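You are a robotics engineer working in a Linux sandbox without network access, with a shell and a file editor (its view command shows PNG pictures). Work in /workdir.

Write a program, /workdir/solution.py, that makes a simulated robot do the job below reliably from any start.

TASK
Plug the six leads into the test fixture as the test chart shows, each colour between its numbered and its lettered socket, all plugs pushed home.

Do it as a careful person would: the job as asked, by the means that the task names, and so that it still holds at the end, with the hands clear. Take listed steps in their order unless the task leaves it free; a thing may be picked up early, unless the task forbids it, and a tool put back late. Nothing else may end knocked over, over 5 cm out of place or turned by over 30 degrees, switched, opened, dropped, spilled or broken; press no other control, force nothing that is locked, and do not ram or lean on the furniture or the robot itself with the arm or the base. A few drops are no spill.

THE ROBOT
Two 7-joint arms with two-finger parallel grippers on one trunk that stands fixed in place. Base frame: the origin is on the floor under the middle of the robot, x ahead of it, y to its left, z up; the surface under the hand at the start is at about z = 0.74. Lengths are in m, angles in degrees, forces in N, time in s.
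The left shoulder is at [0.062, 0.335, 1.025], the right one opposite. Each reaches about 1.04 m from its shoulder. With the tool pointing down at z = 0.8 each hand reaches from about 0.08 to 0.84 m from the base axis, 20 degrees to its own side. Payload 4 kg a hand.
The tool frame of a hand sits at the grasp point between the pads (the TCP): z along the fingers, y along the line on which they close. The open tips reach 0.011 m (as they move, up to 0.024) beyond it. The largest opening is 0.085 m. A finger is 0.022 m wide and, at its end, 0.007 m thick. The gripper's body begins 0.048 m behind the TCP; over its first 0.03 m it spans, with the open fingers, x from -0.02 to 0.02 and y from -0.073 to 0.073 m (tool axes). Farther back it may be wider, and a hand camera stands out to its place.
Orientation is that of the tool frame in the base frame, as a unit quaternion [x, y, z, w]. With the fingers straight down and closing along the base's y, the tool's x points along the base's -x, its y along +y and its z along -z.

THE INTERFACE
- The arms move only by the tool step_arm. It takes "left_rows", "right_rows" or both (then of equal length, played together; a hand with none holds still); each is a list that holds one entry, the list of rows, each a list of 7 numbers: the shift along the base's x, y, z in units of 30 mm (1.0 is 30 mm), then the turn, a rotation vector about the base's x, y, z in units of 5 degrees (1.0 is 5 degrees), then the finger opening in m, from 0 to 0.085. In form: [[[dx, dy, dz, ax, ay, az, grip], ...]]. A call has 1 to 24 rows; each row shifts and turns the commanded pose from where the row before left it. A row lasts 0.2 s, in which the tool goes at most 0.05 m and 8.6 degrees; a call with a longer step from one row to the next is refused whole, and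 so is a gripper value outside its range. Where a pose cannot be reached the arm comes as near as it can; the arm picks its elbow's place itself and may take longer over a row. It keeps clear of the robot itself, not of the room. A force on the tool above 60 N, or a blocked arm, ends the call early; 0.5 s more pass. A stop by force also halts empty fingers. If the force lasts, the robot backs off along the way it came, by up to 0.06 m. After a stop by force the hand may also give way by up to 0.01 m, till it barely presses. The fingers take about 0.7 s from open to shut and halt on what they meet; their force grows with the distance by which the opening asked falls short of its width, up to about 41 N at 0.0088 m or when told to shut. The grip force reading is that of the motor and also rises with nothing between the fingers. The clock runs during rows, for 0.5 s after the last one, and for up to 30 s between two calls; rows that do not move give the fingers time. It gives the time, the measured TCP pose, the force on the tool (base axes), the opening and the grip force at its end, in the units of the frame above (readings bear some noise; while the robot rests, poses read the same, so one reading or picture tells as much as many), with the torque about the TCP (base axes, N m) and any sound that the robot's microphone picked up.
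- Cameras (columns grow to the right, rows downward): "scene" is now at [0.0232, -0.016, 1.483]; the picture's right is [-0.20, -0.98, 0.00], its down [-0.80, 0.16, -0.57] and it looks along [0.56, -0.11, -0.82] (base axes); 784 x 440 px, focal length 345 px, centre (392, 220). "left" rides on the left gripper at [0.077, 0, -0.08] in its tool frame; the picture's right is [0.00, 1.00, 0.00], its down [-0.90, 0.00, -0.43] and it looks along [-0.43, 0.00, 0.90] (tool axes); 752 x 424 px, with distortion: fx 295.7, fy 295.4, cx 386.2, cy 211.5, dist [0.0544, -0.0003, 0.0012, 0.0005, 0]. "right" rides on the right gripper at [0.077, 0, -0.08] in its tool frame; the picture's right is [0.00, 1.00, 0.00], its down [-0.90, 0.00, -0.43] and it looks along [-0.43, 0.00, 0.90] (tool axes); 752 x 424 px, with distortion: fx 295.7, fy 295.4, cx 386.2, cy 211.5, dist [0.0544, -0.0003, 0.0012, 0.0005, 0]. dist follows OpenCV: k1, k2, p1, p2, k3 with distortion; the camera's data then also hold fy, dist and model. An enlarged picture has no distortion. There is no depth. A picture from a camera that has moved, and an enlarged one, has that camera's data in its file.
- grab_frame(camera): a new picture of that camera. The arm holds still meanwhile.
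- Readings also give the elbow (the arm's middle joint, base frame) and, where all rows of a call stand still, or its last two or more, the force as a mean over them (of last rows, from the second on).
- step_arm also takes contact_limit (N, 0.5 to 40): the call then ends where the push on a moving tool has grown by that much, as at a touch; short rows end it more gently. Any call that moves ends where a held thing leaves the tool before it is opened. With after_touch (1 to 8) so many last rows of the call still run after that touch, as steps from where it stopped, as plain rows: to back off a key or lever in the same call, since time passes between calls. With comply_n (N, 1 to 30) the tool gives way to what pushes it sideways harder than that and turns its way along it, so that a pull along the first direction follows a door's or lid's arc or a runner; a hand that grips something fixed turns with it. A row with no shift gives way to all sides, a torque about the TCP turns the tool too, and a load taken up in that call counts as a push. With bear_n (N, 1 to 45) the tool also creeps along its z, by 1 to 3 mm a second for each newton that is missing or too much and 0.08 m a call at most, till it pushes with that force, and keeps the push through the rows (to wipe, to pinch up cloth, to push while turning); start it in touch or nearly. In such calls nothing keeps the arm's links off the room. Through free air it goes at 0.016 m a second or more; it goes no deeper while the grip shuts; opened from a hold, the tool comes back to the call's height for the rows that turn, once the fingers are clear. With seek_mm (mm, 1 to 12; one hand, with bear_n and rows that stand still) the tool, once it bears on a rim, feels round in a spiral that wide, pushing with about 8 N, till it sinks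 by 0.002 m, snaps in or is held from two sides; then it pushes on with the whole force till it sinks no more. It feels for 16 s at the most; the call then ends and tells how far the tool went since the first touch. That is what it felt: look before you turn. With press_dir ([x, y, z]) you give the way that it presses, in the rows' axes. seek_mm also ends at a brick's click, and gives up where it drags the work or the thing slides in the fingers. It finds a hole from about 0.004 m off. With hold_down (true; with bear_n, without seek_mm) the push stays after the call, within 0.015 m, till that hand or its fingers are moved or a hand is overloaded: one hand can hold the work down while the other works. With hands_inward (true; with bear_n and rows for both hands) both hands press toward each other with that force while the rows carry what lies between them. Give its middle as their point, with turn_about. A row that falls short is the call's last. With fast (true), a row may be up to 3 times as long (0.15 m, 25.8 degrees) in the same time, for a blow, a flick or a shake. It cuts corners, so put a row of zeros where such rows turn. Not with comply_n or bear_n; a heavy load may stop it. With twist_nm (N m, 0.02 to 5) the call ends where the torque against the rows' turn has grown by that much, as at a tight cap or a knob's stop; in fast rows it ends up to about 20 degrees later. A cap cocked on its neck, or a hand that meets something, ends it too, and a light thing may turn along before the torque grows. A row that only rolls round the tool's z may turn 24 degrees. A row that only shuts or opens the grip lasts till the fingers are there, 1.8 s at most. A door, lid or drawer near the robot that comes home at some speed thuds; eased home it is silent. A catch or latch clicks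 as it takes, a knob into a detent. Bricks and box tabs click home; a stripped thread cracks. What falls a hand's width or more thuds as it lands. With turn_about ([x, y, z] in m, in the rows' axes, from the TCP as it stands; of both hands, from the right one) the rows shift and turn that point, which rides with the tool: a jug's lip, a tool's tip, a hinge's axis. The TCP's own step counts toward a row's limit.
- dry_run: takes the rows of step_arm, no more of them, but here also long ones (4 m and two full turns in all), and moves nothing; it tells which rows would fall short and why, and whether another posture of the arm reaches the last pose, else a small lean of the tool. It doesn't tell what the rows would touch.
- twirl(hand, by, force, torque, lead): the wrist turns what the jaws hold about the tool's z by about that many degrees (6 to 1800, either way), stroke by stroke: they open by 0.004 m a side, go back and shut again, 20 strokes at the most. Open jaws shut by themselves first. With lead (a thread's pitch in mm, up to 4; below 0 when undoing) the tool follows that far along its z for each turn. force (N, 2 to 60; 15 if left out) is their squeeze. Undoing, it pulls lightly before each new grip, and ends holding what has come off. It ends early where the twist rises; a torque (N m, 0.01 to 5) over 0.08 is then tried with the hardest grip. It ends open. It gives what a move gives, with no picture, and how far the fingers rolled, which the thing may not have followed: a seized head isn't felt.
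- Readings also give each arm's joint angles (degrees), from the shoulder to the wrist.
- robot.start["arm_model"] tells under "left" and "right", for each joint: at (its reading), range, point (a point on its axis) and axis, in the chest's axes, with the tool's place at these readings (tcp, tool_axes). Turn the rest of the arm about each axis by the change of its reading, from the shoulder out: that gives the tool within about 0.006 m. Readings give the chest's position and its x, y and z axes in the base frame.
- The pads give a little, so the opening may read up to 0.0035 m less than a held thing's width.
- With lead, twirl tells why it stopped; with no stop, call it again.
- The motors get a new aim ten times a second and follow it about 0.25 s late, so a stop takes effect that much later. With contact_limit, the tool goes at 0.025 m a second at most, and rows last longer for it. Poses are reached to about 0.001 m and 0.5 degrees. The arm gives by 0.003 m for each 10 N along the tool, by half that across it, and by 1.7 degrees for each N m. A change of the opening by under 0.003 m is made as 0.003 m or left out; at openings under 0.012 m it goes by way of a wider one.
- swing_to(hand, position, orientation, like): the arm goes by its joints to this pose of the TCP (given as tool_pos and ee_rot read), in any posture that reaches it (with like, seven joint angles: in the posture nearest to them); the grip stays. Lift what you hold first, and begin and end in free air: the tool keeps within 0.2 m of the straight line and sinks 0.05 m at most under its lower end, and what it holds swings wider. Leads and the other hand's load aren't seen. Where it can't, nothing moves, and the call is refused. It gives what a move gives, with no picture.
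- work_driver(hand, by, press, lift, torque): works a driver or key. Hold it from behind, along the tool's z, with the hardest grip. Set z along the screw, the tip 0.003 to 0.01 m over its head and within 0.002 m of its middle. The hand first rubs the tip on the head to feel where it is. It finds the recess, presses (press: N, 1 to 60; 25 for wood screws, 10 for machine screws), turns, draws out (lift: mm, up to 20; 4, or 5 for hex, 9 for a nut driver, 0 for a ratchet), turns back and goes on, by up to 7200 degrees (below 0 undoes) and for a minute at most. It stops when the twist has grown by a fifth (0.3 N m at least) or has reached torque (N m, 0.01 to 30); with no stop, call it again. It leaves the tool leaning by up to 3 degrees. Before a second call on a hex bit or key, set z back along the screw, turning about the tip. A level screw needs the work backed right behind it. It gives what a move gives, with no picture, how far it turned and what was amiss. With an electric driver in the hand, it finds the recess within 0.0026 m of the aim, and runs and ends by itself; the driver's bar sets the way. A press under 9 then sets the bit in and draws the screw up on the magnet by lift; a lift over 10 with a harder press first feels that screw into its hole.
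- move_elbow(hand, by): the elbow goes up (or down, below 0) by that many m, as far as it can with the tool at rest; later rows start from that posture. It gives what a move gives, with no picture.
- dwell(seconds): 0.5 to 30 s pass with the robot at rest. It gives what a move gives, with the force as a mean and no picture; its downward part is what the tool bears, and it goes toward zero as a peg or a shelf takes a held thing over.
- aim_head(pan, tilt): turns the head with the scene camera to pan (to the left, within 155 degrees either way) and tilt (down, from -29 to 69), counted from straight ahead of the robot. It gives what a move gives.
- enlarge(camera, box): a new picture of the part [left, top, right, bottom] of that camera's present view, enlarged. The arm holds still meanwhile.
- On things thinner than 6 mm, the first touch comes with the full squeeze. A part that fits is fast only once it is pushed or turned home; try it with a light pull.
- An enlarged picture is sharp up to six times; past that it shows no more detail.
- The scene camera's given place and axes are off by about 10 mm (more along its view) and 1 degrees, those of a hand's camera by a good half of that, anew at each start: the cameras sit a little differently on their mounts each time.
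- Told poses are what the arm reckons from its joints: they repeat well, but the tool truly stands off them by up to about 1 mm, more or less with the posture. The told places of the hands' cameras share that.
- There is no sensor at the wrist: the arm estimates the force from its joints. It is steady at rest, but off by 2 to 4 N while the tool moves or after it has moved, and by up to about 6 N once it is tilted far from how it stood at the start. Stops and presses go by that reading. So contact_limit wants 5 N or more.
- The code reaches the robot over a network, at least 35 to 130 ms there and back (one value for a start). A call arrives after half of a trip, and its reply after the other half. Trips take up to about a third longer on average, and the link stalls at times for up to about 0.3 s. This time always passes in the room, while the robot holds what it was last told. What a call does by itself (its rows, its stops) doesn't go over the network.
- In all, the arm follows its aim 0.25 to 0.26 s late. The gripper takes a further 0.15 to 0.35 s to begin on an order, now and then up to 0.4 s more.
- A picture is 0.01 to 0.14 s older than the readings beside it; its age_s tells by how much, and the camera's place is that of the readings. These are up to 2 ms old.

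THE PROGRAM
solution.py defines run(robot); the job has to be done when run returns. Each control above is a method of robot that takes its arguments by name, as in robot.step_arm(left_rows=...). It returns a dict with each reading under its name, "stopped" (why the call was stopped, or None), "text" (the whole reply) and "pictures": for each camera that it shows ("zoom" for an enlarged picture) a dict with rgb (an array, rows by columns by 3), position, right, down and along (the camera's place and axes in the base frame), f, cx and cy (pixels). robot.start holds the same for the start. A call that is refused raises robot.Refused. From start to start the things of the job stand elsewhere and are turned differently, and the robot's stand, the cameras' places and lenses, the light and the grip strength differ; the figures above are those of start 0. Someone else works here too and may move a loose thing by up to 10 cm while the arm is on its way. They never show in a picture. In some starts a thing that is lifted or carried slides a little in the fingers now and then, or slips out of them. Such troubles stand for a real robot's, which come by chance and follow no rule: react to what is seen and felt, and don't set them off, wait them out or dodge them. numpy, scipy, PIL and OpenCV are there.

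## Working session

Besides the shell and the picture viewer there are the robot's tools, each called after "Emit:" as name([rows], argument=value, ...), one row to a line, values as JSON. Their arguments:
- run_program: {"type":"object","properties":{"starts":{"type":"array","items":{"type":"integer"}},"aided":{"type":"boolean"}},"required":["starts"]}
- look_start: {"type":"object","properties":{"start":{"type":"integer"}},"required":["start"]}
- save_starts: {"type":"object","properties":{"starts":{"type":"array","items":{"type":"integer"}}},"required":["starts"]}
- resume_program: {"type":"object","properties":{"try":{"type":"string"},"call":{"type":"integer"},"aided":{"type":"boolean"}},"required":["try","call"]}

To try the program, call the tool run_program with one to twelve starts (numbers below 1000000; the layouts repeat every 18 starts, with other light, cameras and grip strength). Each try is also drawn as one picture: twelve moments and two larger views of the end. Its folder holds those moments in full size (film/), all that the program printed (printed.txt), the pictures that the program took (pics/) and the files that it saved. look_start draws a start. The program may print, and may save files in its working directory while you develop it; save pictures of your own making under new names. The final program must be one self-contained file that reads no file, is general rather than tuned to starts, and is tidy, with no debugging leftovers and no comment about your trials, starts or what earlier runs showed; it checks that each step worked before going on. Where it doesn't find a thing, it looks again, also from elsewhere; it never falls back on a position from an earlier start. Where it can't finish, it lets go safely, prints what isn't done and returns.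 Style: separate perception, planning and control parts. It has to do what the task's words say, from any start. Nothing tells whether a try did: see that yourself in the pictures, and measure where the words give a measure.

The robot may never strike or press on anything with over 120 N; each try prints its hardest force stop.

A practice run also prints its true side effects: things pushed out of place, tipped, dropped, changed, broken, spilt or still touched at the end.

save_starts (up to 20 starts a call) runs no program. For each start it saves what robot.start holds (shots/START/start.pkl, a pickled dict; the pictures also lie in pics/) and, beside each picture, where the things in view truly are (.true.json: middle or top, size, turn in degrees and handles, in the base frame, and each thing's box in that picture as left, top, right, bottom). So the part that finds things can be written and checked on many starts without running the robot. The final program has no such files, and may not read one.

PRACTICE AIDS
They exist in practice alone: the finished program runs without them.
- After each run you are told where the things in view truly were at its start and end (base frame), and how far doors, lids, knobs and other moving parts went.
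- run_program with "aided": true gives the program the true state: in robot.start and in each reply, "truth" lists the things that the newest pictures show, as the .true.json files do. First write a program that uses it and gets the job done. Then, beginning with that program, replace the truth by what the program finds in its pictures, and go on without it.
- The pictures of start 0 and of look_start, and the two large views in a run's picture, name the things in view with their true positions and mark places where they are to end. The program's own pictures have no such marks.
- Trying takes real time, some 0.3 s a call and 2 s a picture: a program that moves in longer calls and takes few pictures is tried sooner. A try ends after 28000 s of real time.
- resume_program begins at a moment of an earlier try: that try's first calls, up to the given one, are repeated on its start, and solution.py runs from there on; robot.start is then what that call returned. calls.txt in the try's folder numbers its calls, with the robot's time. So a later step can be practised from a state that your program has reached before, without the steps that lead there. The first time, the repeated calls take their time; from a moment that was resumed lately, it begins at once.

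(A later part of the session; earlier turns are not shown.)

```bash
cd /workdir; cat src/55_grasp* src/60_control*
```

```text
# ======================================================================================
# Planning: grasps and places
# ======================================================================================

TRAVEL_HEIGHT = 0.085  # of the finger tips over the bench: above the cords of seated plugs
SKIM_HEIGHT = 0.005  # lifted so far, a plug passes over cords that lie flat and under those that do not
OVER_THE_PLUG = 0.0135
CROSSING = 0.05  # a plug that passes its partner by more than this twists the lead into a loop
HAND_TIERS = np.array([  # height over the tips, extent ahead, behind, and to each side of the opening
    [0.000, 0.011, 0.011, 0.007], [0.012, 0.011, 0.011, 0.014], [0.036, 0.011, 0.011, 0.020],
    [0.037, 0.0195, 0.0195, 0.022], [0.070, 0.020, 0.020, 0.058], [0.085, 0.022, 0.100, 0.060],
    [0.110, 0.040, 0.105, 0.060]])


@dataclass(frozen=True, eq=False)
class Grasp:
    pose: Frame
    opening: float  # on the way down
    widths: tuple  # between which the fingers should come to rest
    cost: float
    entry: tuple = (0.0, 0.0, 0.0)  # from where the fingers come in, brushing aside what they meet
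    by_cord: bool = False

    @property
    def landing(self):
        return self.pose.shifted(self.entry)


def off_the_bench(pose, opening, bench_z):
    """The pose drawn back along its fingers as far as it takes to keep their tips above the bench."""
    half = opening / 2 + FINGER_THICKNESS
    lowest = pose.outer(box_part((-FINGER_HALF_WIDTH, FINGER_HALF_WIDTH), (-half, half), (0,)))[:, 2].min()
    return pose.shifted(max(bench_z + 0.0005 - lowest, 0) / pose.axes[2, 2] * pose.axes[:, 2])


def grasp_at(plug, along, pitch, lift, gap, cost, turn=0.0):
    """A grasp `along` a plug's axis from the middle of its body, the tips `lift` over its underside."""
    on_body = along + FINGER_HALF_WIDTH > -BODY_HALF_LENGTH
    width, height = (BODY_WIDTH[plug.kind], 2 * BODY_HALF_HEIGHT)[::-1 if plug.on_edge else 1]
    lean = (plug.frame.roll + 45) % 90 - 45
    frame = replace(plug.frame, roll=np.clip(lean, -25, 25) * on_body)
    askew = np.radians(abs(lean - frame.roll))
    across = width * np.cos(askew) + height * np.sin(askew) if on_body else 0.009
    tips = np.array([along, 0.0, lift + FINGER_HALF_WIDTH * np.sin(np.radians(abs(pitch))) - height / 2])
    widths = (width - 0.002, width + 0.0015) if on_body else (0.001, 0.0105)
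    return Grasp(frame.carry(Frame(tips, turn, pitch)), across + 2 * gap, widths, cost)


def plugging_grasps(plug):
    """Grasps that leave the fingers clear of the fixture when the plug is home."""
    return [grasp_at(plug, along - back, pitch, lift, gap, cost + 1200 * back + 1500 * lift - 1200 * gap)
            for (pitch, along, cost), back, lift, gap
            in product([(12, -0.005, 0), (19, -0.004, 2), (26, -0.003, 8), (3, -0.0095, 6)],
                       (0.0, 0.004), (0.001, 0.0045), (0.005, 0.0025))
            if pitch < 15 or back + lift < 0.002 or (plug.kind == TWO_PIN and pitch < 20)
            if pitch < 5 or (lift < 0.002 and pitch < 20) or plug.kind == TWO_PIN
            if not plug.on_edge]


def pressing_grasps(plug):
    """Grasps for a plug that is already set into its socket, where the fingers can reach right past it."""
    return [grasp_at(plug, -0.006, pitch, -0.004, 0.005, 0.0) for pitch in (12, 19, 26, 33)]


def shoulder_grasps(plug):
    """Grasps on the sleeve of a plug that is set into its socket; they push on the back of its body."""
    return [grasp_at(plug, -0.0275, pitch, 0.0015 - 0.00038 * pitch, 0.007, 0.0) for pitch in (5, 12, 19, 26)]


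def shifting_grasps(plug):
    """Grasps that are good enough to move a plug about, by its body or its sleeve."""
    return [grasp_at(plug, along, pitch, lift, gap,
                     100 * abs(along + 0.003) + 0.1 * abs(pitch) + 1000 * (lift - gap) + turn / 30, turn)
            for along, pitch, lift, gap, turn in product((0.014, 0.006, -0.003, -0.016, -0.028),
                                                         (0, 15, 30, -15), (0.0006, 0.0045), (0.005, 0.0025), (0, 180))
            if lift < 0.002 or pitch == 0]


def cord_grasps(cord):
    """Grasps for drawing a plug along by its cord."""
    return [Grasp(Frame(frame.origin - 0.006 * UP, frame.yaw + turn, pitch), 0.008 + 2 * gap, (0.001, 0.0055),
                  6 + index + 0.1 * abs(pitch) + 0.1 * abs(frame.pitch) - 1000 * gap + turn / 30, by_cord=True)
            for (index, frame), pitch, gap, turn in product(enumerate(cord), (0, 15), (0.005, 0.0025), (0, 180))]


def snag_area(pose, opening, tops):
    """How many square mm of other things the fingers would pinch or, counted for less, come down on."""
    x, y, z = Frame(pose.origin, pose.yaw).inner(tops).T
    slope = np.tan(np.radians(pose.pitch))
    lean = np.minimum(z, 0.035) * slope
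    met = ((np.abs(x + lean / 2) < FINGER_HALF_WIDTH + 0.001 + np.abs(lean) / 2) & (z > x * slope)
           & (np.abs(y) < opening / 2 + FINGER_THICKNESS + 0.001))
    trodden = (np.abs(y) > opening / 2 + 0.001) & (z < 0.004)
    return (met * np.where(trodden, 0.25, 1.0)).sum()


def hand_meets(pose, opening, points, margin=0.003):
    """How many of these points lie within the hand."""
    x, y, z = pose.inner(points).T
    ahead, behind, aside = (np.interp(z + margin, HAND_TIERS[:, 0], extent) + margin for extent in HAND_TIERS.T[1:])
    return ((z > -margin) & (x < ahead) & (x > -behind) & (np.abs(y) < opening / 2 + aside)).sum()


def hindrance(grasp, clutter):
    """The snag area of a grasp, with the way in that it takes."""
    def descent(pose, tops):
        return snag_area(pose, grasp.opening, tops) + 4 * hand_meets(pose, grasp.opening, clutter.solids, 0.0)

    landing = descent(grasp.landing, clutter.tops)
    if not any(grasp.entry):
        return landing
    if grasp.entry[2] < OVER_THE_PLUG:
        return landing + 0.02 * sum(snag_area(grasp.pose.shifted(t * np.array(grasp.entry)), grasp.opening, clutter.tops)
                                    for t in (0.0, 0.5))
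    return landing + descent(grasp.pose, clutter.tops[clutter.tops[:, 2] < grasp.landing.origin[2] + 0.011])


def entries(grasp):
    """A grasp as reached from any side over the plug's top, or low along the plug so that the fingers plough their way."""
    high = [(shift + OVER_THE_PLUG * UP, 8) for shift in level_shifts((0.012, 0.024, 0.036), 8)]
    low = [(axes(grasp.pose.yaw) @ shift + 0.001 * UP, 10) for shift in level_shifts((0.014, 0.024, 0.034, 0.044), 2)]
    return [replace(grasp, entry=tuple(entry), cost=grasp.cost + cost + 200 * np.hypot(*entry[:2])) for entry, cost in high + low]


def level_shifts(lengths, count):
    return [length * axes(yaw)[:, 0] for length in lengths for yaw in np.arange(count) * 360 / count]


class Planner:
    """Decides which hand takes a plug, how, and where to."""

    def __init__(self, reach, fixture, chart, seated):
        self.reach, self.fixture, self.chart, self.seated = reach, fixture, chart, seated
        self.bench = bench_frame(fixture)

    def raised(self, pose, height=TRAVEL_HEIGHT):
        return replace(pose, origin=np.r_[pose.origin[:2], self.bench.origin[2] + height])

    def seat(self, name, x=HOME_X):
        """A plug's frame in line with its socket, within the fixture's frame."""
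        return Frame(np.array([x, SOCKET_Y[self.chart[name]], 0.0]))

    def set_in(self, name, fixture):
        """A plug as it stands in its socket before it is pushed home."""
        return Plug(*name, fixture.carry(self.seat(name, PROUD_X)))

    def showing_pose(self, hand, name):
        """A pose before a plug's socket in which the hand's camera has the mat behind the plug."""
        poses = [self.raised(self.fixture.carry(replace(self.seat(name, x), pitch=pitch)))
                 for x, pitch in ((-0.145, 0.0), (-0.18, 4.0), (-0.22, 9.0))]
        return next((pose for pose in poses if self.reach[hand].allows(pose)), poses[-1])

    def obstacles(self):
        """Points of the fixture and of the seated plugs, with the space under them."""
        ys = np.arange(-FIXTURE_HALF_WIDTH - 0.02, FIXTURE_HALF_WIDTH + 0.021, 0.006)
        parts = [box_part((0.0,), ys, np.arange(0.0, FIXTURE_HEIGHT + 0.005, 0.008)),
                 box_part(np.arange(0.0, FIXTURE_DEPTH, 0.015), ys[::3], (0.06, FIXTURE_HEIGHT + 0.005))]
        parts += [box_part(np.arange(-0.032, 0, 0.008), self.seat(name).origin[1] + np.array([-0.009, 0.0, 0.009]),
                           np.arange(0.002, 0.06, 0.008)) for name in self.seated]
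        return self.bench.outer(np.vstack(parts))

    def workable(self, hand, grasps):
        """Those of the grasps that a hand can come down to, with the wrist wound as it has to be."""
        reach, obstacles = self.reach[hand], self.obstacles()
        for grasp in grasps:
            grasp = replace(grasp, pose=reach.wound(off_the_bench(grasp.pose, grasp.opening, self.bench.origin[2])))
            if (reach.allows(grasp.pose, self.raised(grasp.pose), self.raised(grasp.landing))
                    and not any(hand_meets(pose, grasp.opening, obstacles) for pose in (grasp.pose, grasp.landing))):
                yield grasp

    def ways_in(self, hand, plug, grasps=None):
        """The grasps with which a hand can take a plug all the way into its socket."""
        for grasp in self.workable(hand, grasps or plugging_grasps(plug)):
            home = self.fixture.carry(self.seat(plug.name)).carry(as_held(plug, grasp.pose).frame.inverse)
            pushed = home.shifted(0.02 * self.fixture.axes[:, 0])
            if abs(grasp.pose.yaw - home.yaw) < 185 and self.reach[hand].allows(pushed, self.raised(home)):
                yield grasp

    def hands_for(self, plug, only_shifting=False):
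        """The hands that can do something with a plug: those that can plug it in, else those best placed to shift it."""
        def strain(hand, *frames):
            return sum(np.linalg.norm(self.reach[hand].span(frame)) for frame in frames)

        able = [hand for hand in HANDS if not only_shifting and any(self.ways_in(hand, plug))]
        if able:
            return sorted(able, key=lambda hand: strain(hand, plug.frame, self.fixture.carry(self.seat(plug.name))))
        level = Frame(plug.frame.origin, plug.frame.yaw)
        strains = {hand: strain(hand, level) + abs(self.reach[hand].wound(level).yaw) / 600
                   - any(self.workable(hand, shifting_grasps(plug))) for hand in HANDS}
        return [hand for hand in sorted(strains, key=strains.get) if strains[hand] < min(strains.values()) + 0.15]

    def freest(self, hand, grasps, clutter, tried):
        """The grasp that other things hinder least and that is unlike those `tried` in vain; None if there is none."""
        def trouble(grasp):
            alike = sum(np.linalg.norm([grasp.pose.origin - old.pose.origin, grasp.landing.origin - old.landing.origin]) < 0.012
                        for old in tried)
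            return grasp.cost + hindrance(grasp, clutter) + 12 * alike

        grasps = list(grasps)
        if all(trouble(grasp) > grasp.cost + 5 for grasp in grasps):
            grasps += [entering for grasp in grasps for entering in entries(grasp)]
        return next(self.workable(hand, sorted(grasps, key=trouble)), None)

    def way_out(self, hand, plug, grasp, clutter, to_stay):
        """Where the hand skims with a gripped plug: from under other cords and, if it is to stay there, well clear of all."""
        skimming = replace(grasp, pose=grasp.pose.shifted(SKIM_HEIGHT * UP), entry=(0.0, 0.0, 0.0))
        over = clutter.tops[clutter.tops[:, 2] > plug.frame.origin[2] + 0.004]
        ahead = axes(bearing(plug.frame.origin - grasp.pose.origin) if grasp.by_cord else plug.frame.yaw)[:, 0]

        def depth(shift):
            return self.fixture.inner(plug.frame.origin + shift)[0]

        def possible(shift):
            back_the_way_in = shift @ grasp.entry >= 0.7 * np.linalg.norm(shift) * np.hypot(*grasp.entry[:2])
            return depth(shift) <= max(depth(0.0), -0.05) and (shift @ ahead <= 0 if grasp.by_cord else back_the_way_in)

        def trouble(shift):
            x, y, _ = Frame(plug.frame.origin + shift, plug.frame.yaw).inner(clutter.tops if to_stay else over).T
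            near = ramp(np.abs(x + 0.003), 0.036, 0.016) * ramp(np.abs(y), 0.036 if to_stay else 0.016, 0.008)
            brushed = np.mean([snag_area(skimming.pose.shifted(t * shift), grasp.widths[1], over) for t in (0.3, 0.65, 1.0)])
            return near.sum() + brushed + 600 * np.linalg.norm(shift + 0.015 * ahead) + 5000 * to_stay * max(depth(shift) + 0.08, 0)

        shifts = filter(possible, level_shifts(np.arange(0.025 if to_stay else 0.005, 0.07, 0.01), 16))
        ends = (replace(skimming, pose=skimming.pose.shifted(shift)) for shift in sorted(shifts, key=trouble))
        return next(self.workable(hand, ends), skimming).pose

    def overlap(self, plug, places):
        """How far a plug at these places would lie on the wrong side of its partner's socket."""
        own, other = (self.seat(name).origin[1] for name in (plug.name, plug.partner))
        return (self.fixture.inner(places)[..., 1] - other) * np.sign(other - own)

    def in_the_way(self, plug, layout):
        """Whether a plug's partner would have to cross it, and there is room to lay it out of the way."""
        if self.overlap(plug, plug.frame.origin) < CROSSING:
            return False
        place = next(self.resting_places(plug, layout)).origin
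        return self.overlap(plug, place) < 0 and layout.room_at(plug.colour, [[place]]).item() > 0.02

    def other_end(self, plug, layout):
        """Where the other end of a plug's lead is; as far as that is not known, beside the plug."""
        if plug.partner in self.seated:
            return self.fixture.outer(self.seat(plug.partner).origin)
        return layout.plugs.get(plug.partner, plug).frame.origin

    def resting_places(self, plug, layout, least_move=0.0):
        """Frames for laying a plug down, the freest and nearest first, each heading as the cord will trail there."""
        places = self.bench.outer(box_part(np.arange(layout.mat_edge + 0.05, -0.085, 0.01), np.arange(-0.42, 0.42, 0.01),
                                           (BODY_HALF_HEIGHT,)))
        other = self.other_end(plug, layout)
        bend = layout.bend(plug, other)
        moves, apart, to_go = (np.linalg.norm((places - point)[:, :2], axis=1) for point
                               in (plug.frame.origin, other, self.fixture.outer(self.seat(plug.name, -0.11).origin)))
        kink = wrap(plug.frame.yaw - bearing(plug.frame.origin - bend))
        headings = bearing((places - bend).T) + kink * np.exp(-moves / 0.1)
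        room = layout.room_at(plug.colour, np.linspace(places, bend, 28)[:-3])
        cost = (moves + 5 * np.maximum(least_move - moves, 0) + 0.3 * to_go - 15 * np.minimum(room[0], 0.04)
                + np.linspace(0.15, 0.06, len(room)) @ ramp(room, 0.012, 0.0)
                + 3 * np.maximum(apart - 0.75 * CORD_LENGTH, 0) + 10 * np.maximum(0.06 - apart, 0)
                + 10 * np.maximum(self.overlap(plug, places) + 0.07, 0))
        return (Frame(places[index], headings[index]) for index in np.argsort(cost))

    def resting_pose(self, hand, plug, grasp, places, tip_over):
        """The hand pose that lays a held plug on the first of these places from which it can be plugged in.

        A plug that stands on its edge is rolled by `tip_over`, so that it falls flat.
        """
        hold = plug.frame.relate(grasp.pose)
        fallback = None
        for place in places:
            trailing = wrap(place.yaw - self.fixture.yaw)
            for most in (80, 60, 40, 20, 0):
                laid = Frame(place.origin, self.fixture.yaw + np.clip(trailing, -most, most))
                pose = replace(laid, roll=(90 + tip_over) * plug.on_edge).carry(hold)
                laying = next(self.workable(hand, [replace(grasp, pose=pose, entry=(0.0, 0.0, 0.0))]), None)
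                if laying and abs(laying.pose.yaw - grasp.pose.yaw - (laid.yaw - wrap(plug.frame.yaw))) < 90:
                    fallback = fallback or laying.pose
                    if self.surely_pluggable(replace(plug, frame=replace(laid, yaw=laid.yaw + 0.7 * wrap(place.yaw - laid.yaw)))):
                        return laying.pose
                    break
        return fallback

    def surely_pluggable(self, plug):
        """Whether a plug could be plugged in from here even if its cord pulled it aside a little."""
        strays = [replace(plug, frame=plug.frame.carry(Frame(np.array([0.0, y, 0.0]), 500 * y))) for y in (-0.025, 0.025)]
        return any(all(any(self.ways_in(hand, stray, [grasp_at(stray, -0.005, 19, 0.001, 0.005, 0)])) for stray in strays)
                   for hand in HANDS)

# ======================================================================================
# Control
# ======================================================================================

TOOL_AXES = np.diag([-1.0, 1.0, -1.0])  # the robot's tool frame within a hand's Frame
ROW_SHIFT, ROW_TURN, MOST_ROWS = 0.03, 5.0, 24
TOUCH = 10.0  # N; clearly more than the force reading wanders
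STIFFNESS, MOST_STRAIN = 2000.0, 0.024  # N/m with which an arm gives under its own push, and how far it may give


def tool_pose(pose):
    """The TCP's place and rotation for a pose of the finger tips."""
    return pose.outer(FINGER_TIP * UP), Rotation.from_matrix(pose.axes @ TOOL_AXES)


def path_rows(start, poses, opening, step, turn):
    """Rows for step_arm that lead through these poses, at most `step` m and `turn` degrees each.

    How the hand leans is blended apart from its yaw, so that the wrist does not swing out as it turns.
    """
    def state(pose):
        return np.r_[pose.origin, pose.yaw, Rotation.from_matrix(pose.axes @ axes(-pose.yaw)).as_rotvec(degrees=True)]

    path = [state(start)]
    for pose in poses:
        change = state(pose) - path[-1]
        count = max(1, np.linalg.norm(change[:3]) / step, (abs(change[3]) + np.linalg.norm(change[4:])) / turn)
        path += list(np.linspace(path[-1], state(pose), int(np.ceil(count)) + 1)[1:])
    tools = [tool_pose(Frame.of(at[:3], Rotation.from_rotvec(at[4:], degrees=True).as_matrix() @ axes(at[3]))) for at in path]
    return [np.r_[(p1 - p0) / ROW_SHIFT, (r1 * r0.inv()).as_rotvec(degrees=True) / ROW_TURN, opening].tolist()
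            for (p0, r0), (p1, r1) in zip(tools, tools[1:])]


class Arm:
    """One arm. `aim` is the pose that it was told to take, `pose` the one that it reads."""

    def __init__(self, robot, hand):
        self.robot, self.hand = robot, hand
        self.aim, self.snapped = Frame(np.zeros(3)), False
        self.read(robot.start)
        self.aim, self.idle_force = self.pose, self.force
        self.grip = min(self.opening, WIDE_OPEN)

    def read(self, reply):
        matrix = Rotation.from_quat(reply[f"{self.hand}_ee_rot"]).as_matrix() @ TOOL_AXES
        self.pose = Frame.of(reply[f"{self.hand}_tool_pos"] - FINGER_TIP * matrix[:, 2], matrix, self.aim.yaw)
        self.force = np.array(reply.get(f"{self.hand}_mean force", reply[f"{self.hand}_ft_force"]))
        self.opening = reply[f"{self.hand}_opening"]
        self.joints = np.array(reply[f"{self.hand}_joint angles"])
        self.snapped |= "snap" in str(reply.get("heard"))

    def play(self, rows, **options):
        """Runs rows; False if they were cut short, which leaves the aim where the arm stands."""
        for first in range(0, len(rows), MOST_ROWS):
            reply = self.robot.step_arm(**{f"{self.hand}_rows": [rows[first:first + MOST_ROWS]]}, **options)
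            self.read(reply)
            if reply["stopped"] or "out of reach" in reply["text"]:
                self.aim = self.pose
                return False
        return True

    def try_move(self, *poses, step=0.04, turn=8.0, **options):
        rows = path_rows(self.aim, poses, self.grip, step, turn)
        self.aim = poses[-1]
        return self.play(rows, **options)

    def move(self, *poses, within=0.003, **pace):
        """Moves through free air, and makes sure of arriving."""
        arrived = self.try_move(*poses, **pace)
        if arrived and self.distance_to(poses[-1]) > within:
            self.aim = self.pose
            arrived = self.try_move(poses[-1], step=0.01)
        if self.distance_to(poses[-1]) > max(2 * within, 0.004):
            raise Setback(f"the {self.hand} hand did not get where it was sent")

    def lower_to(self, pose):
        """Comes down to a pose, the last stretch slowly and no further than to a touch."""
        if self.aim.origin[2] > pose.origin[2] + 0.03:
            self.try_move(pose, step=0.012)
        else:
            self.aim = self.pose
            above = pose.shifted(min(self.pose.origin[2] - pose.origin[2], 0.015) * UP)
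            self.try_move(above, pose, step=0.005, contact_limit=TOUCH)
        if self.distance_to(pose) > 0.0045:
            raise Setback("the fingers came down on something")

    def push(self, ahead, furthest, force):
        """Pushes step by step until a snap is heard, the force is reached, or the hand is at `furthest` or off its line."""
        longest = 0.007
        while not self.snapped and (self.aim.origin - self.pose.origin) @ ahead < MOST_STRAIN:
            missing, way = force - (self.idle_force - self.force) @ ahead, furthest.origin - self.pose.origin
            if missing < 1.0 or way @ ahead <= 0 or (np.linalg.norm(np.cross(way, ahead)) > 0.004 and missing < force - 15):
                break
            if not self.try_move(self.aim.shifted(np.clip(missing / STIFFNESS, 0.0015, longest) * ahead), step=0.003):
                break
            longest = 0.004

    def ease_off(self, ahead):
        for _ in range(2):
            self.try_move(self.aim.shifted((self.pose.origin - self.aim.origin) @ ahead * ahead), step=0.008)

    def distance_to(self, pose):
        """How far off a pose the hand is, counting a degree as 1 mm."""
        return max(np.linalg.norm(self.pose.origin - pose.origin), np.abs(self.pose.angles - pose.angles).max() / 1000)

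    def can_follow(self, *poses):
        rows = path_rows(self.aim, poses, self.grip, 0.25, 45.0)
        if len(rows) > MOST_ROWS:
            return False
        return "fall short" not in self.robot.dry_run(**{f"{self.hand}_rows": [rows]})["text"]

    def hold_still(self, rows=2, **options):
        return self.play([[0.0] * 6 + [self.grip]] * rows, **options)

        self.grip = float(opening)
        self.hold_still()

    def swing(self, pose, posture):
        """Goes to a pose by the joints, ending in the posture nearest to the one given."""
        place, rotation = tool_pose(pose)
        reply = self.robot.swing_to(hand=self.hand, position=place.tolist(),
                                    orientation=rotation.as_quat().tolist(), like=list(posture))
        self.aim = pose
        self.read(reply)
        self.aim = self.pose


class Camera:
    """Takes pictures with one camera and applies what is known about its mount and colour cast."""

    def __init__(self, robot, name, arm=None):
        self.robot, self.name, self.arm = robot, name, arm
        self.mount, self.balance = np.zeros(6), np.ones(3)
        self.whole = robot.start["pictures"][name]
        self.pose_at_whole = arm and arm.pose

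    def look(self):
        self.whole = self.robot.grab_frame(camera=self.name)["pictures"][self.name]
        self.pose_at_whole = self.arm and self.arm.pose
        return View(self.whole, self.mount, self.balance)

    def look_at(self, points):
        """An enlarged view that holds these points."""
        if self.arm:
            points = self.pose_at_whole.outer(self.arm.pose.inner(points))
        whole = View(self.whole, self.mount)
        pixels = whole.project(points)
        low = np.clip(pixels.min(0), 0, whole.size - 40)
        high = np.clip(pixels.max(0), low + 40, whole.size)
        reply = self.robot.enlarge(camera=self.name, box=[int(v) for v in (*low, *high)])
        return View(reply["pictures"]["zoom"], self.mount, self.balance)

    def turn_to(self, point):
        """Turns the head toward a point and looks."""
        sight = point - self.whole["position"]
        tilt = np.degrees(np.arctan2(-sight[2], np.hypot(*sight[:2])))
        self.robot.aim_head(pan=float(bearing(sight)), tilt=float(np.clip(tilt, 0, 68)))
        return self.look()
```

```bash
cd /workdir; cat src/70_job*
```

```text
# ======================================================================================
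# Control: one hand at work
# ======================================================================================

SET_IN_FORCE, PUSH_FORCE = 16.0, {TWO_PIN: 31.0, BARREL: 25.0}
PUSHES = [(0.8, 0, 0), (1, 0, 0), (1, 0, 0.001), (1, 0, -0.001), (1.1, 0.001, 0), (1.1, -0.001, 0)]  # strength, y, z


class Hand:
    """An arm with its camera. `fixture` is where this arm, with its own small errors, finds the fixture."""

    def __init__(self, robot, name):
        self.name, self.arm, self.reach = name, Arm(robot, name), Reach(robot.start, name)
        self.camera = Camera(robot, name, self.arm)
        self.fixture = None

    def park(self):
        self.arm.swing(park_pose(self.name), PARK_POSTURE)

    def calibrate(self, fixture):
        for _ in range(3):
            pictures = []
            for pose in calibration_poses(self.reach, fixture):
                self.arm.try_move(pose)
                self.arm.hold_still(1)
                pictures.append(self.camera.look().picture)
            mount, found, error = calibrate(pictures, fixture, [0.015, 0.015, 0.003, 1.5])
            if error < 1.5:
                self.camera.mount, self.fixture = mount, found
                self.camera.balance = colour_balance(View(pictures[0], mount), found)
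                return
            fixture = fixture.shifted(np.array([-0.02, 0.0, 0.01]))
        raise Setback(f"the {self.name} camera does not make out the sockets")

    def sight(self, point, half, mat_edge=-np.inf):
        return Sight(self.camera.look_at(point + box_part((-half, half), (-half, half), (0,))), self.fixture, mat_edge)

    def scan(self, mat_edge):
        """Sights of this hand's side of the bench."""
        sights = []
        for x, y in ((-0.09, 0.45), (-0.09, 0.25), (-0.09, 0.05), (-0.26, 0.05), (-0.26, 0.25), (-0.26, 0.45)):
            target = bench_frame(self.fixture).outer([x, self.reach.side * y, 0])
            for pose in close_look_poses(self.reach, self.fixture, target)[-1:]:
                self.arm.try_move(pose)
                self.arm.hold_still(1)
                sights.append(self.sight(target, 0.12, mat_edge))
        return sights

    def inspect(self, plug, kinds):
        """Looks at a plug from close by: which of these kinds it is, where exactly it lies, and what lies round it."""
        sights = []
        middle = plug.frame.outer([-0.015, 0, 0])
        for pose in close_look_poses(self.reach, self.fixture, middle):
            self.arm.try_move(pose)
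            self.arm.hold_still(1)
            sights.append(self.sight(middle, 0.075))
        bench_z = bench_frame(self.fixture).origin[2]
        plug = measure_plug(sights, plug, kinds, bench_z) if len(sights) > 1 else None
        if plug is None:
            raise Setback("it was not seen from close by")
        return plug, find_clutter(sights, plug, bench_z)

    def approach(self, grasp, above):
        """Brings the open fingers to just over a grasp."""
        arm = self.arm
        arm.set_grip(grasp.opening)
        path = [replace(above, origin=np.r_[above.origin[:2], max(above.origin[2], arm.aim.origin[2])]), above]
        if not arm.can_follow(*path, grasp.landing, grasp.pose):
            raise Setback("the arm cannot follow the way to it")
        arm.move(*path)
        arm.lower_to(grasp.landing.shifted((0.02 - grasp.entry[2]) * UP))
        if any(grasp.entry):
            arm.move(grasp.landing, grasp.pose.shifted(grasp.entry[2] * UP), step=0.005, contact_limit=TOUCH)

    def grip(self, grasp):
        self.arm.set_grip(0.0)
        opening = self.arm.opening
        if not grasp.widths[0] < opening < grasp.widths[1]:
            self.arm.set_grip(grasp.opening)
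            raise Setback(f"the fingers shut to {1000 * opening:.1f} mm")

    def take(self, plug, grasp):
        """Grips a plug that lies under the fingers. Gives the plug as it sits in the hand's frame."""
        doubt = LYING_DOUBT * [1, 1, 1, 1, 0.01, 0.01]
        if not (grasp.by_cord or confirm_plug(self.sight(plug.frame.origin, 0.03), plug, doubt, 0.003)):
            raise Setback("it has moved")
        self.arm.lower_to(grasp.pose)
        held = as_held(plug, self.arm.pose)
        self.grip(grasp)
        return held

    def carry(self, *poses):
        """Moves with a plug in the fingers; makes sure that it stays there and that no cord is pulled taut."""
        opening = self.arm.opening
        try:
            self.arm.move(*poses, step=0.025, turn=7.0, contact_limit=TOUCH)
        finally:
            if self.arm.opening < opening - 0.003:
                raise Setback("it slipped in the fingers")

    def look_at_held(self, held):
        expected = replace(held, frame=self.arm.pose.carry(held.frame))
        return self.sight(expected.frame.outer([-0.004, 0, 0]), 0.035), expected

    def check_held(self, held, strict):
        """Looks how a plug sits in the fingers. Only its place to the side can be measured finely."""
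        sight, expected = self.look_at_held(held)
        seen = confirm_plug(sight, expected, HELD_DOUBT, 0.004)
        if seen:
            aside = np.clip(expected.frame.inner(seen.frame.origin)[1], -0.0015, 0.0015)
            return replace(held, frame=held.frame.shifted(aside * held.frame.axes[:, 1]))
        if strict:
            raise Setback("it does not sit in the fingers as it was taken")
        return held

    def lay_down(self, pose, opening):
        if self.arm.aim.origin[2] > pose.origin[2] + 0.03:
            self.arm.try_move(pose.shifted(0.02 * UP), step=0.02)
        self.arm.try_move(pose.shifted(0.001 * UP), step=0.005, contact_limit=TOUCH)
        self.arm.set_grip(opening)

    def plug_in(self, held, seat):
        """Sets a held plug into its socket, pushes, and lets go. Tells whether it snapped home."""
        arm, ahead = self.arm, self.fixture.axes[:, 0]
        home = self.fixture.carry(seat).carry(held.frame.inverse)
        mouth = home.shifted(-PIN_LENGTH[held.kind] * ahead)

        def entered(depth):
            return arm.snapped or (arm.pose.origin - mouth.origin) @ ahead > depth

        self.carry(mouth.shifted(0.035 * UP - 0.007 * ahead), mouth.shifted(-0.007 * ahead))
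        off = arm.aim.origin - arm.pose.origin
        arm.snapped, arm.idle_force = False, arm.force
        arm.try_move(mouth.shifted(0.008 * ahead + off * ramp(np.abs(off), 0.0004, 0.001)), step=0.003)
        arm.push(ahead, home, SET_IN_FORCE)
        if not entered(0.3 * PIN_LENGTH[held.kind]):
            arm.ease_off(ahead)
            arm.hold_still(6, bear_n=14, seek_mm=5, press_dir=ahead.tolist())
            arm.aim = arm.pose
            found = self.fixture.axes.T @ (arm.pose.origin - home.origin) * (0, 1, 1)
            home = home.shifted(self.fixture.axes @ found * ramp(np.linalg.norm(found), 0.0005, 0.002))
        if not entered(0.0023):
            raise Setback("it did not find the socket")
        self.push_home(home, PUSH_FORCE[held.kind])
        arm.set_grip(BODY_WIDTH[held.kind] + 0.01)
        return arm.snapped

    def push_home(self, home, force):
        """Pushes until the plug snaps or slides in the fingers. Each new push allows for how the arm gave way sideways."""
        arm, ahead = self.arm, self.fixture.axes[:, 0]
        furthest = home.shifted(0.003 * ahead)
        for count, (strength, y, z) in enumerate(PUSHES):
            if count:
                give = self.fixture.axes.T @ (arm.pose.origin - arm.aim.origin)
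                depth = (arm.pose.origin - home.origin) @ ahead
                offset = np.r_[depth, np.clip((y, z) - give[1:], -0.0024, 0.0024)]
                arm.try_move(home.shifted(self.fixture.axes @ offset), step=0.006)
            arm.push(ahead, furthest, strength * force)
            if arm.snapped or (furthest.origin - arm.pose.origin) @ ahead <= 0:
                break
        arm.ease_off(ahead)

    def press_home(self, grasp, force):
        """Grips a plug that stands proud of its socket, and pushes. Tells whether it snapped home."""
        arm = self.arm
        arm.lower_to(grasp.pose)
        arm.snapped, arm.idle_force = False, arm.force
        self.grip(grasp)
        self.push_home(grasp.pose.shifted((HOME_X - PROUD_X + 0.001) * self.fixture.axes[:, 0] + DROOP * UP), force)
        return arm.snapped


# ======================================================================================
# The job
# ======================================================================================

MOST_TURNS, MOST_SETBACKS = 60, 12
TIP_OVER = 42.0  # by how much a plug that stands on its edge is rolled before it is let go


class Job:
    def __init__(self, robot):
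        self.robot = robot
        self.hands = {name: Hand(robot, name) for name in HANDS}
        self.head = Camera(robot, "scene")
        self.fixture = self.planner = self.mat_edge = self.unused_face = self.at_work = None
        self.seated, self.setbacks, self.shifts, self.tried = {}, Counter(), Counter(), defaultdict(list)

    def prepare(self):
        for hand in self.hands.values():
            hand.park()
        self.locate_fixture()
        for hand in self.hands.values():
            hand.calibrate(self.fixture)
            self.fixture = hand.fixture
            hand.arm.try_move(park_pose(hand.name))
            hand.park()
        found = [hand.fixture for hand in self.hands.values()]
        self.fixture = Frame(np.mean([frame.origin for frame in found], axis=0), np.mean([frame.yaw for frame in found]))
        chart = self.look_at_chart()
        self.locate_fixture()
        self.mat_edge = find_mat_edge(self.bench_sight((-0.5, -0.1), (-0.4, 0.4)), self.fixture)
        self.unused_face = self.face_view()
        self.planner = Planner({name: hand.reach for name, hand in self.hands.items()}, self.fixture, chart, self.seated)

    def locate_fixture(self):
        """Finds the fixture with the head camera and takes that camera's bearings on it."""
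        for y in (0.0, 0.3, -0.3):
            rough = self.fixture or find_fixture(self.head.turn_to(np.array([0.6, y, ROUGH_BENCH_Z])))
            if rough is None:
                continue
            self.head.turn_to(rough.outer([-0.1, y / 3, 0]))
            view = self.head.look_at(rough.outer(box_part((0,), (-0.38, 0.38), (-0.06, 0.06))))
            doubt = [0.0005, 0.0005, 0.0005, 0.1] if self.fixture else [0.03, 0.03, 0.003, 3.0]
            mount, fixture, error = calibrate([view.picture], rough, doubt)
            if error < 1.5:
                self.head.mount, self.fixture = mount, fixture
                self.head.balance = colour_balance(View(view.picture, mount), fixture)
                return
        raise Setback("the test fixture was not found")

    def look_at_chart(self):
        for y, half in ((0.0, 0.38), (0.0, 0.28), (0.2, 0.3), (-0.2, 0.3), (0.0, 0.5)):
            self.head.turn_to(self.fixture.outer([0.22, y, 0.2]))
            with suppress(Setback):
                return read_chart(self.head.look_at(self.fixture.outer(box_part((0.22,), (y - half, y + half), (0.0, 0.42)))))
        raise Setback("the test chart could not be read")

    def bench_sight(self, xs, ys):
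        view = self.head.look_at(bench_frame(self.fixture).outer(box_part(xs, ys, (0,))))
        return Sight(view, self.fixture, self.mat_edge or -np.inf)

    def face_view(self):
        return self.head.look_at(self.fixture.outer(box_part((0, -0.04), (-0.3, 0.3), (-0.05, 0.05))))

    def check_sockets(self):
        """Looks which plugs are still in their sockets, and which of them stand proud."""
        view = self.face_view()
        for name in list(self.seated):
            state = socket_state(view, self.unused_face, self.fixture, self.planner.chart[name])
            if state == EMPTY:
                del self.seated[name]
            elif state == PROUD and self.setbacks[name] < MOST_SETBACKS:
                self.seated[name] = PROUD

    def survey(self):
        """Finds the loose plugs with the head camera, and with the hands' cameras if that misses one."""
        wanted = set(self.planner.chart) - set(self.seated)
        sights = [self.bench_sight((self.mat_edge - 0.04, 0.01), ys) for ys in ((-0.04, 0.52), (-0.52, 0.04))]
        layout = Layout(sights, self.fixture, self.mat_edge, wanted)
        for hand in self.hands.values():
            if wanted - set(layout.plugs):
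                self.at_work = hand
                layout.add_plugs(hand.scan(self.mat_edge), wanted - set(layout.plugs))
                self.withdraw()
        return layout

    def next_plug(self, layout):
        """The plug to deal with next, and whether it is only to be laid out of its partner's way."""
        order = Order(self.planner, layout)
        proud = [self.planner.set_in(name, self.fixture) for name, state in self.seated.items() if state == PROUD]
        loose = sorted(layout.plugs.values(), key=lambda plug: order.trouble(plug.name) + max(self.setbacks[plug.name] - 1, 0))
        plug = next((plug for plug in proud + loose if self.setbacks[plug.name] < MOST_SETBACKS), None)
        other = layout.plugs.get(plug.partner) if plug in loose else None
        if other and self.attempts(other) < 4 and self.planner.in_the_way(other, layout):
            return other, True
        return plug, False

    def attempts(self, plug):
        return self.setbacks[plug.name] + self.shifts[plug.name]

    def work(self):
        for _ in range(MOST_TURNS):
            self.check_sockets()
            layout = self.survey()
            plug, aside = self.next_plug(layout)
            if plug is None:
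                return
            try:
                if plug.name in self.seated:
                    self.press_home(plug.name, layout)
                else:
                    self.handle(plug, layout, aside)
            except (Setback, self.robot.Refused) as setback:
                print(f"{plug.colour} {plug.kind} plug: {setback}")
                self.setbacks[plug.name] += 1
            self.withdraw()

    def choose_hand(self, plug, aside=False):
        """The hand for a plug: the one at work if that will do; after setbacks they take turns."""
        names = self.planner.hands_for(plug, aside)
        if not (self.at_work and self.at_work.name in names):
            self.withdraw()
            self.at_work = self.hands[names[self.setbacks[plug.name] % len(names)]]
        return self.at_work

    def inspect(self, plug, aside):
        """Looks at a plug from close by, and again with the other hand if that one turns out to suit it better."""
        kinds = [kind for kind in KINDS if (plug.colour, kind) not in self.seated]
        hand = self.choose_hand(plug, aside)
        plug, clutter = hand.inspect(plug, kinds)
        if self.choose_hand(plug, aside) is not hand:
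            plug, clutter = self.at_work.inspect(plug, kinds)
        return self.at_work, plug, clutter

    def handle(self, plug, layout, aside):
        """Plugs a plug in, or else moves it to where that can be done."""
        planner = self.planner
        hand, plug, clutter = self.inspect(plug, aside)
        attempts, tried = self.attempts(plug), self.tried[plug.name]
        plugging = None if aside else planner.freest(hand.name, planner.ways_in(hand.name, plug), clutter, tried)
        direct = plugging is not None and hindrance(plugging, clutter) < 14 + 6 * attempts and attempts % 5 < 4
        shifting = planner.workable(hand.name, shifting_grasps(plug) + cord_grasps(clutter.cord))
        grasp = plugging if direct else planner.freest(hand.name, shifting, clutter, tried)
        if grasp is None:
            raise Setback("there is no way to take it")
        tried.append(grasp)
        self.setbacks[plug.name] += not direct and self.shifts[plug.name] > 1
        self.shifts[plug.name] += not direct
        only_drawn = grasp.by_cord or (plugging is not None and not direct and attempts % 5 < 3)
        drawn = planner.way_out(hand.name, plug, grasp, clutter, only_drawn)
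        hand.approach(grasp, planner.raised(grasp.landing))
        held = hand.take(plug, grasp)
        try:
            hand.carry(grasp.pose.shifted(SKIM_HEIGHT * UP), drawn)
            if not only_drawn:
                hand.carry(planner.raised(drawn))
            if only_drawn or (attempts < 6 and cord_on(*hand.look_at_held(held))):
                hand.lay_down(drawn.shifted(-SKIM_HEIGHT * UP), grasp.opening)
            elif direct:
                hand.carry(planner.showing_pose(hand.name, plug.name))
                snapped = hand.plug_in(hand.check_held(held, attempts < 4), planner.seat(plug.name))
                self.seated[plug.name] = HOME if snapped else PROUD
        finally:
            if hand.arm.grip == 0:
                self.put_down(hand, held, grasp, layout)
        if self.seated.get(plug.name) == PROUD:
            self.press_home(plug.name, layout)

    def press_home(self, name, layout):
        """Takes fresh grips on a plug that stands proud and pushes it home, or else takes it out again."""
        del self.seated[name]
        hand = self.choose_hand(self.planner.set_in(name, self.fixture))
        plug = self.planner.set_in(name, hand.fixture)
        grasps = [grasp for choice in (shoulder_grasps, pressing_grasps)
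                  for grasp in list(self.planner.ways_in(hand.name, plug, choice(plug)))[:1]]
        self.seated[name] = PROUD
        if not grasps:
            raise Setback("there is no way to take it")
        for grasp in grasps:
            hand.approach(grasp, self.planner.raised(grasp.pose))
            if hand.press_home(grasp, 1.3 * PUSH_FORCE[plug.kind]):
                self.seated[name] = HOME
                hand.arm.set_grip(grasp.opening)
                return
        del self.seated[name]
        self.put_down(hand, as_held(plug, grasp.pose), grasp, layout)
        raise Setback("it did not snap home")

    def put_down(self, hand, held, grasp, layout):
        arm = hand.arm
        arm.aim = arm.pose
        if self.fixture.inner(arm.pose.origin)[0] > -0.06:
            arm.try_move(arm.pose.shifted(-0.035 * self.fixture.axes[:, 0]), step=0.01)
        if arm.opening > 0.001:
            with suppress(Setback):
                hand.carry(self.planner.raised(arm.aim))
                plug = replace(held, frame=arm.pose.carry(held.frame))
                tip_over = TIP_OVER * (-1) ** self.shifts[plug.name]
                places = self.planner.resting_places(plug, layout, 0.05 * np.clip(self.shifts[plug.name] - 1, 0, 3))
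                pose = self.planner.resting_pose(hand.name, plug, replace(grasp, pose=arm.pose), places, tip_over) or grasp.pose
                hand.carry(self.planner.raised(pose))
                hand.lay_down(pose, grasp.opening + 0.004)
        if arm.grip == 0:
            hand.lay_down(self.planner.raised(arm.aim, 0.015), grasp.opening + 0.004)

    def withdraw(self):
        """Takes the hand at work up and out of the head camera's view."""
        hand, self.at_work = self.at_work, None
        if hand is None:
            return
        arm = hand.arm
        arm.aim = arm.pose
        if self.planner.bench.inner(arm.pose.origin)[2] < 0.16:
            back = -0.004 * self.fixture.axes[:, 0]
            arm.try_move(arm.pose.shifted(0.03 * UP + back), self.planner.raised(arm.pose.shifted(4 * back), 0.2))
        arm.try_move(park_pose(hand.name), step=0.046, turn=8.4)
        hand.park()


def run(robot):
    job = Job(robot)
    try:
        job.prepare()
        job.work()
    except (Setback, robot.Refused) as setback:
        print(f"Stopped: {setback}")
    left = [f"{colour} {kind}" for colour, kind in product(COLOURS, KINDS) if job.seated.get((colour, kind)) != HOME]
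    print("Not plugged in: " + ", ".join(left) if left else "All twelve plugs are home.")
```

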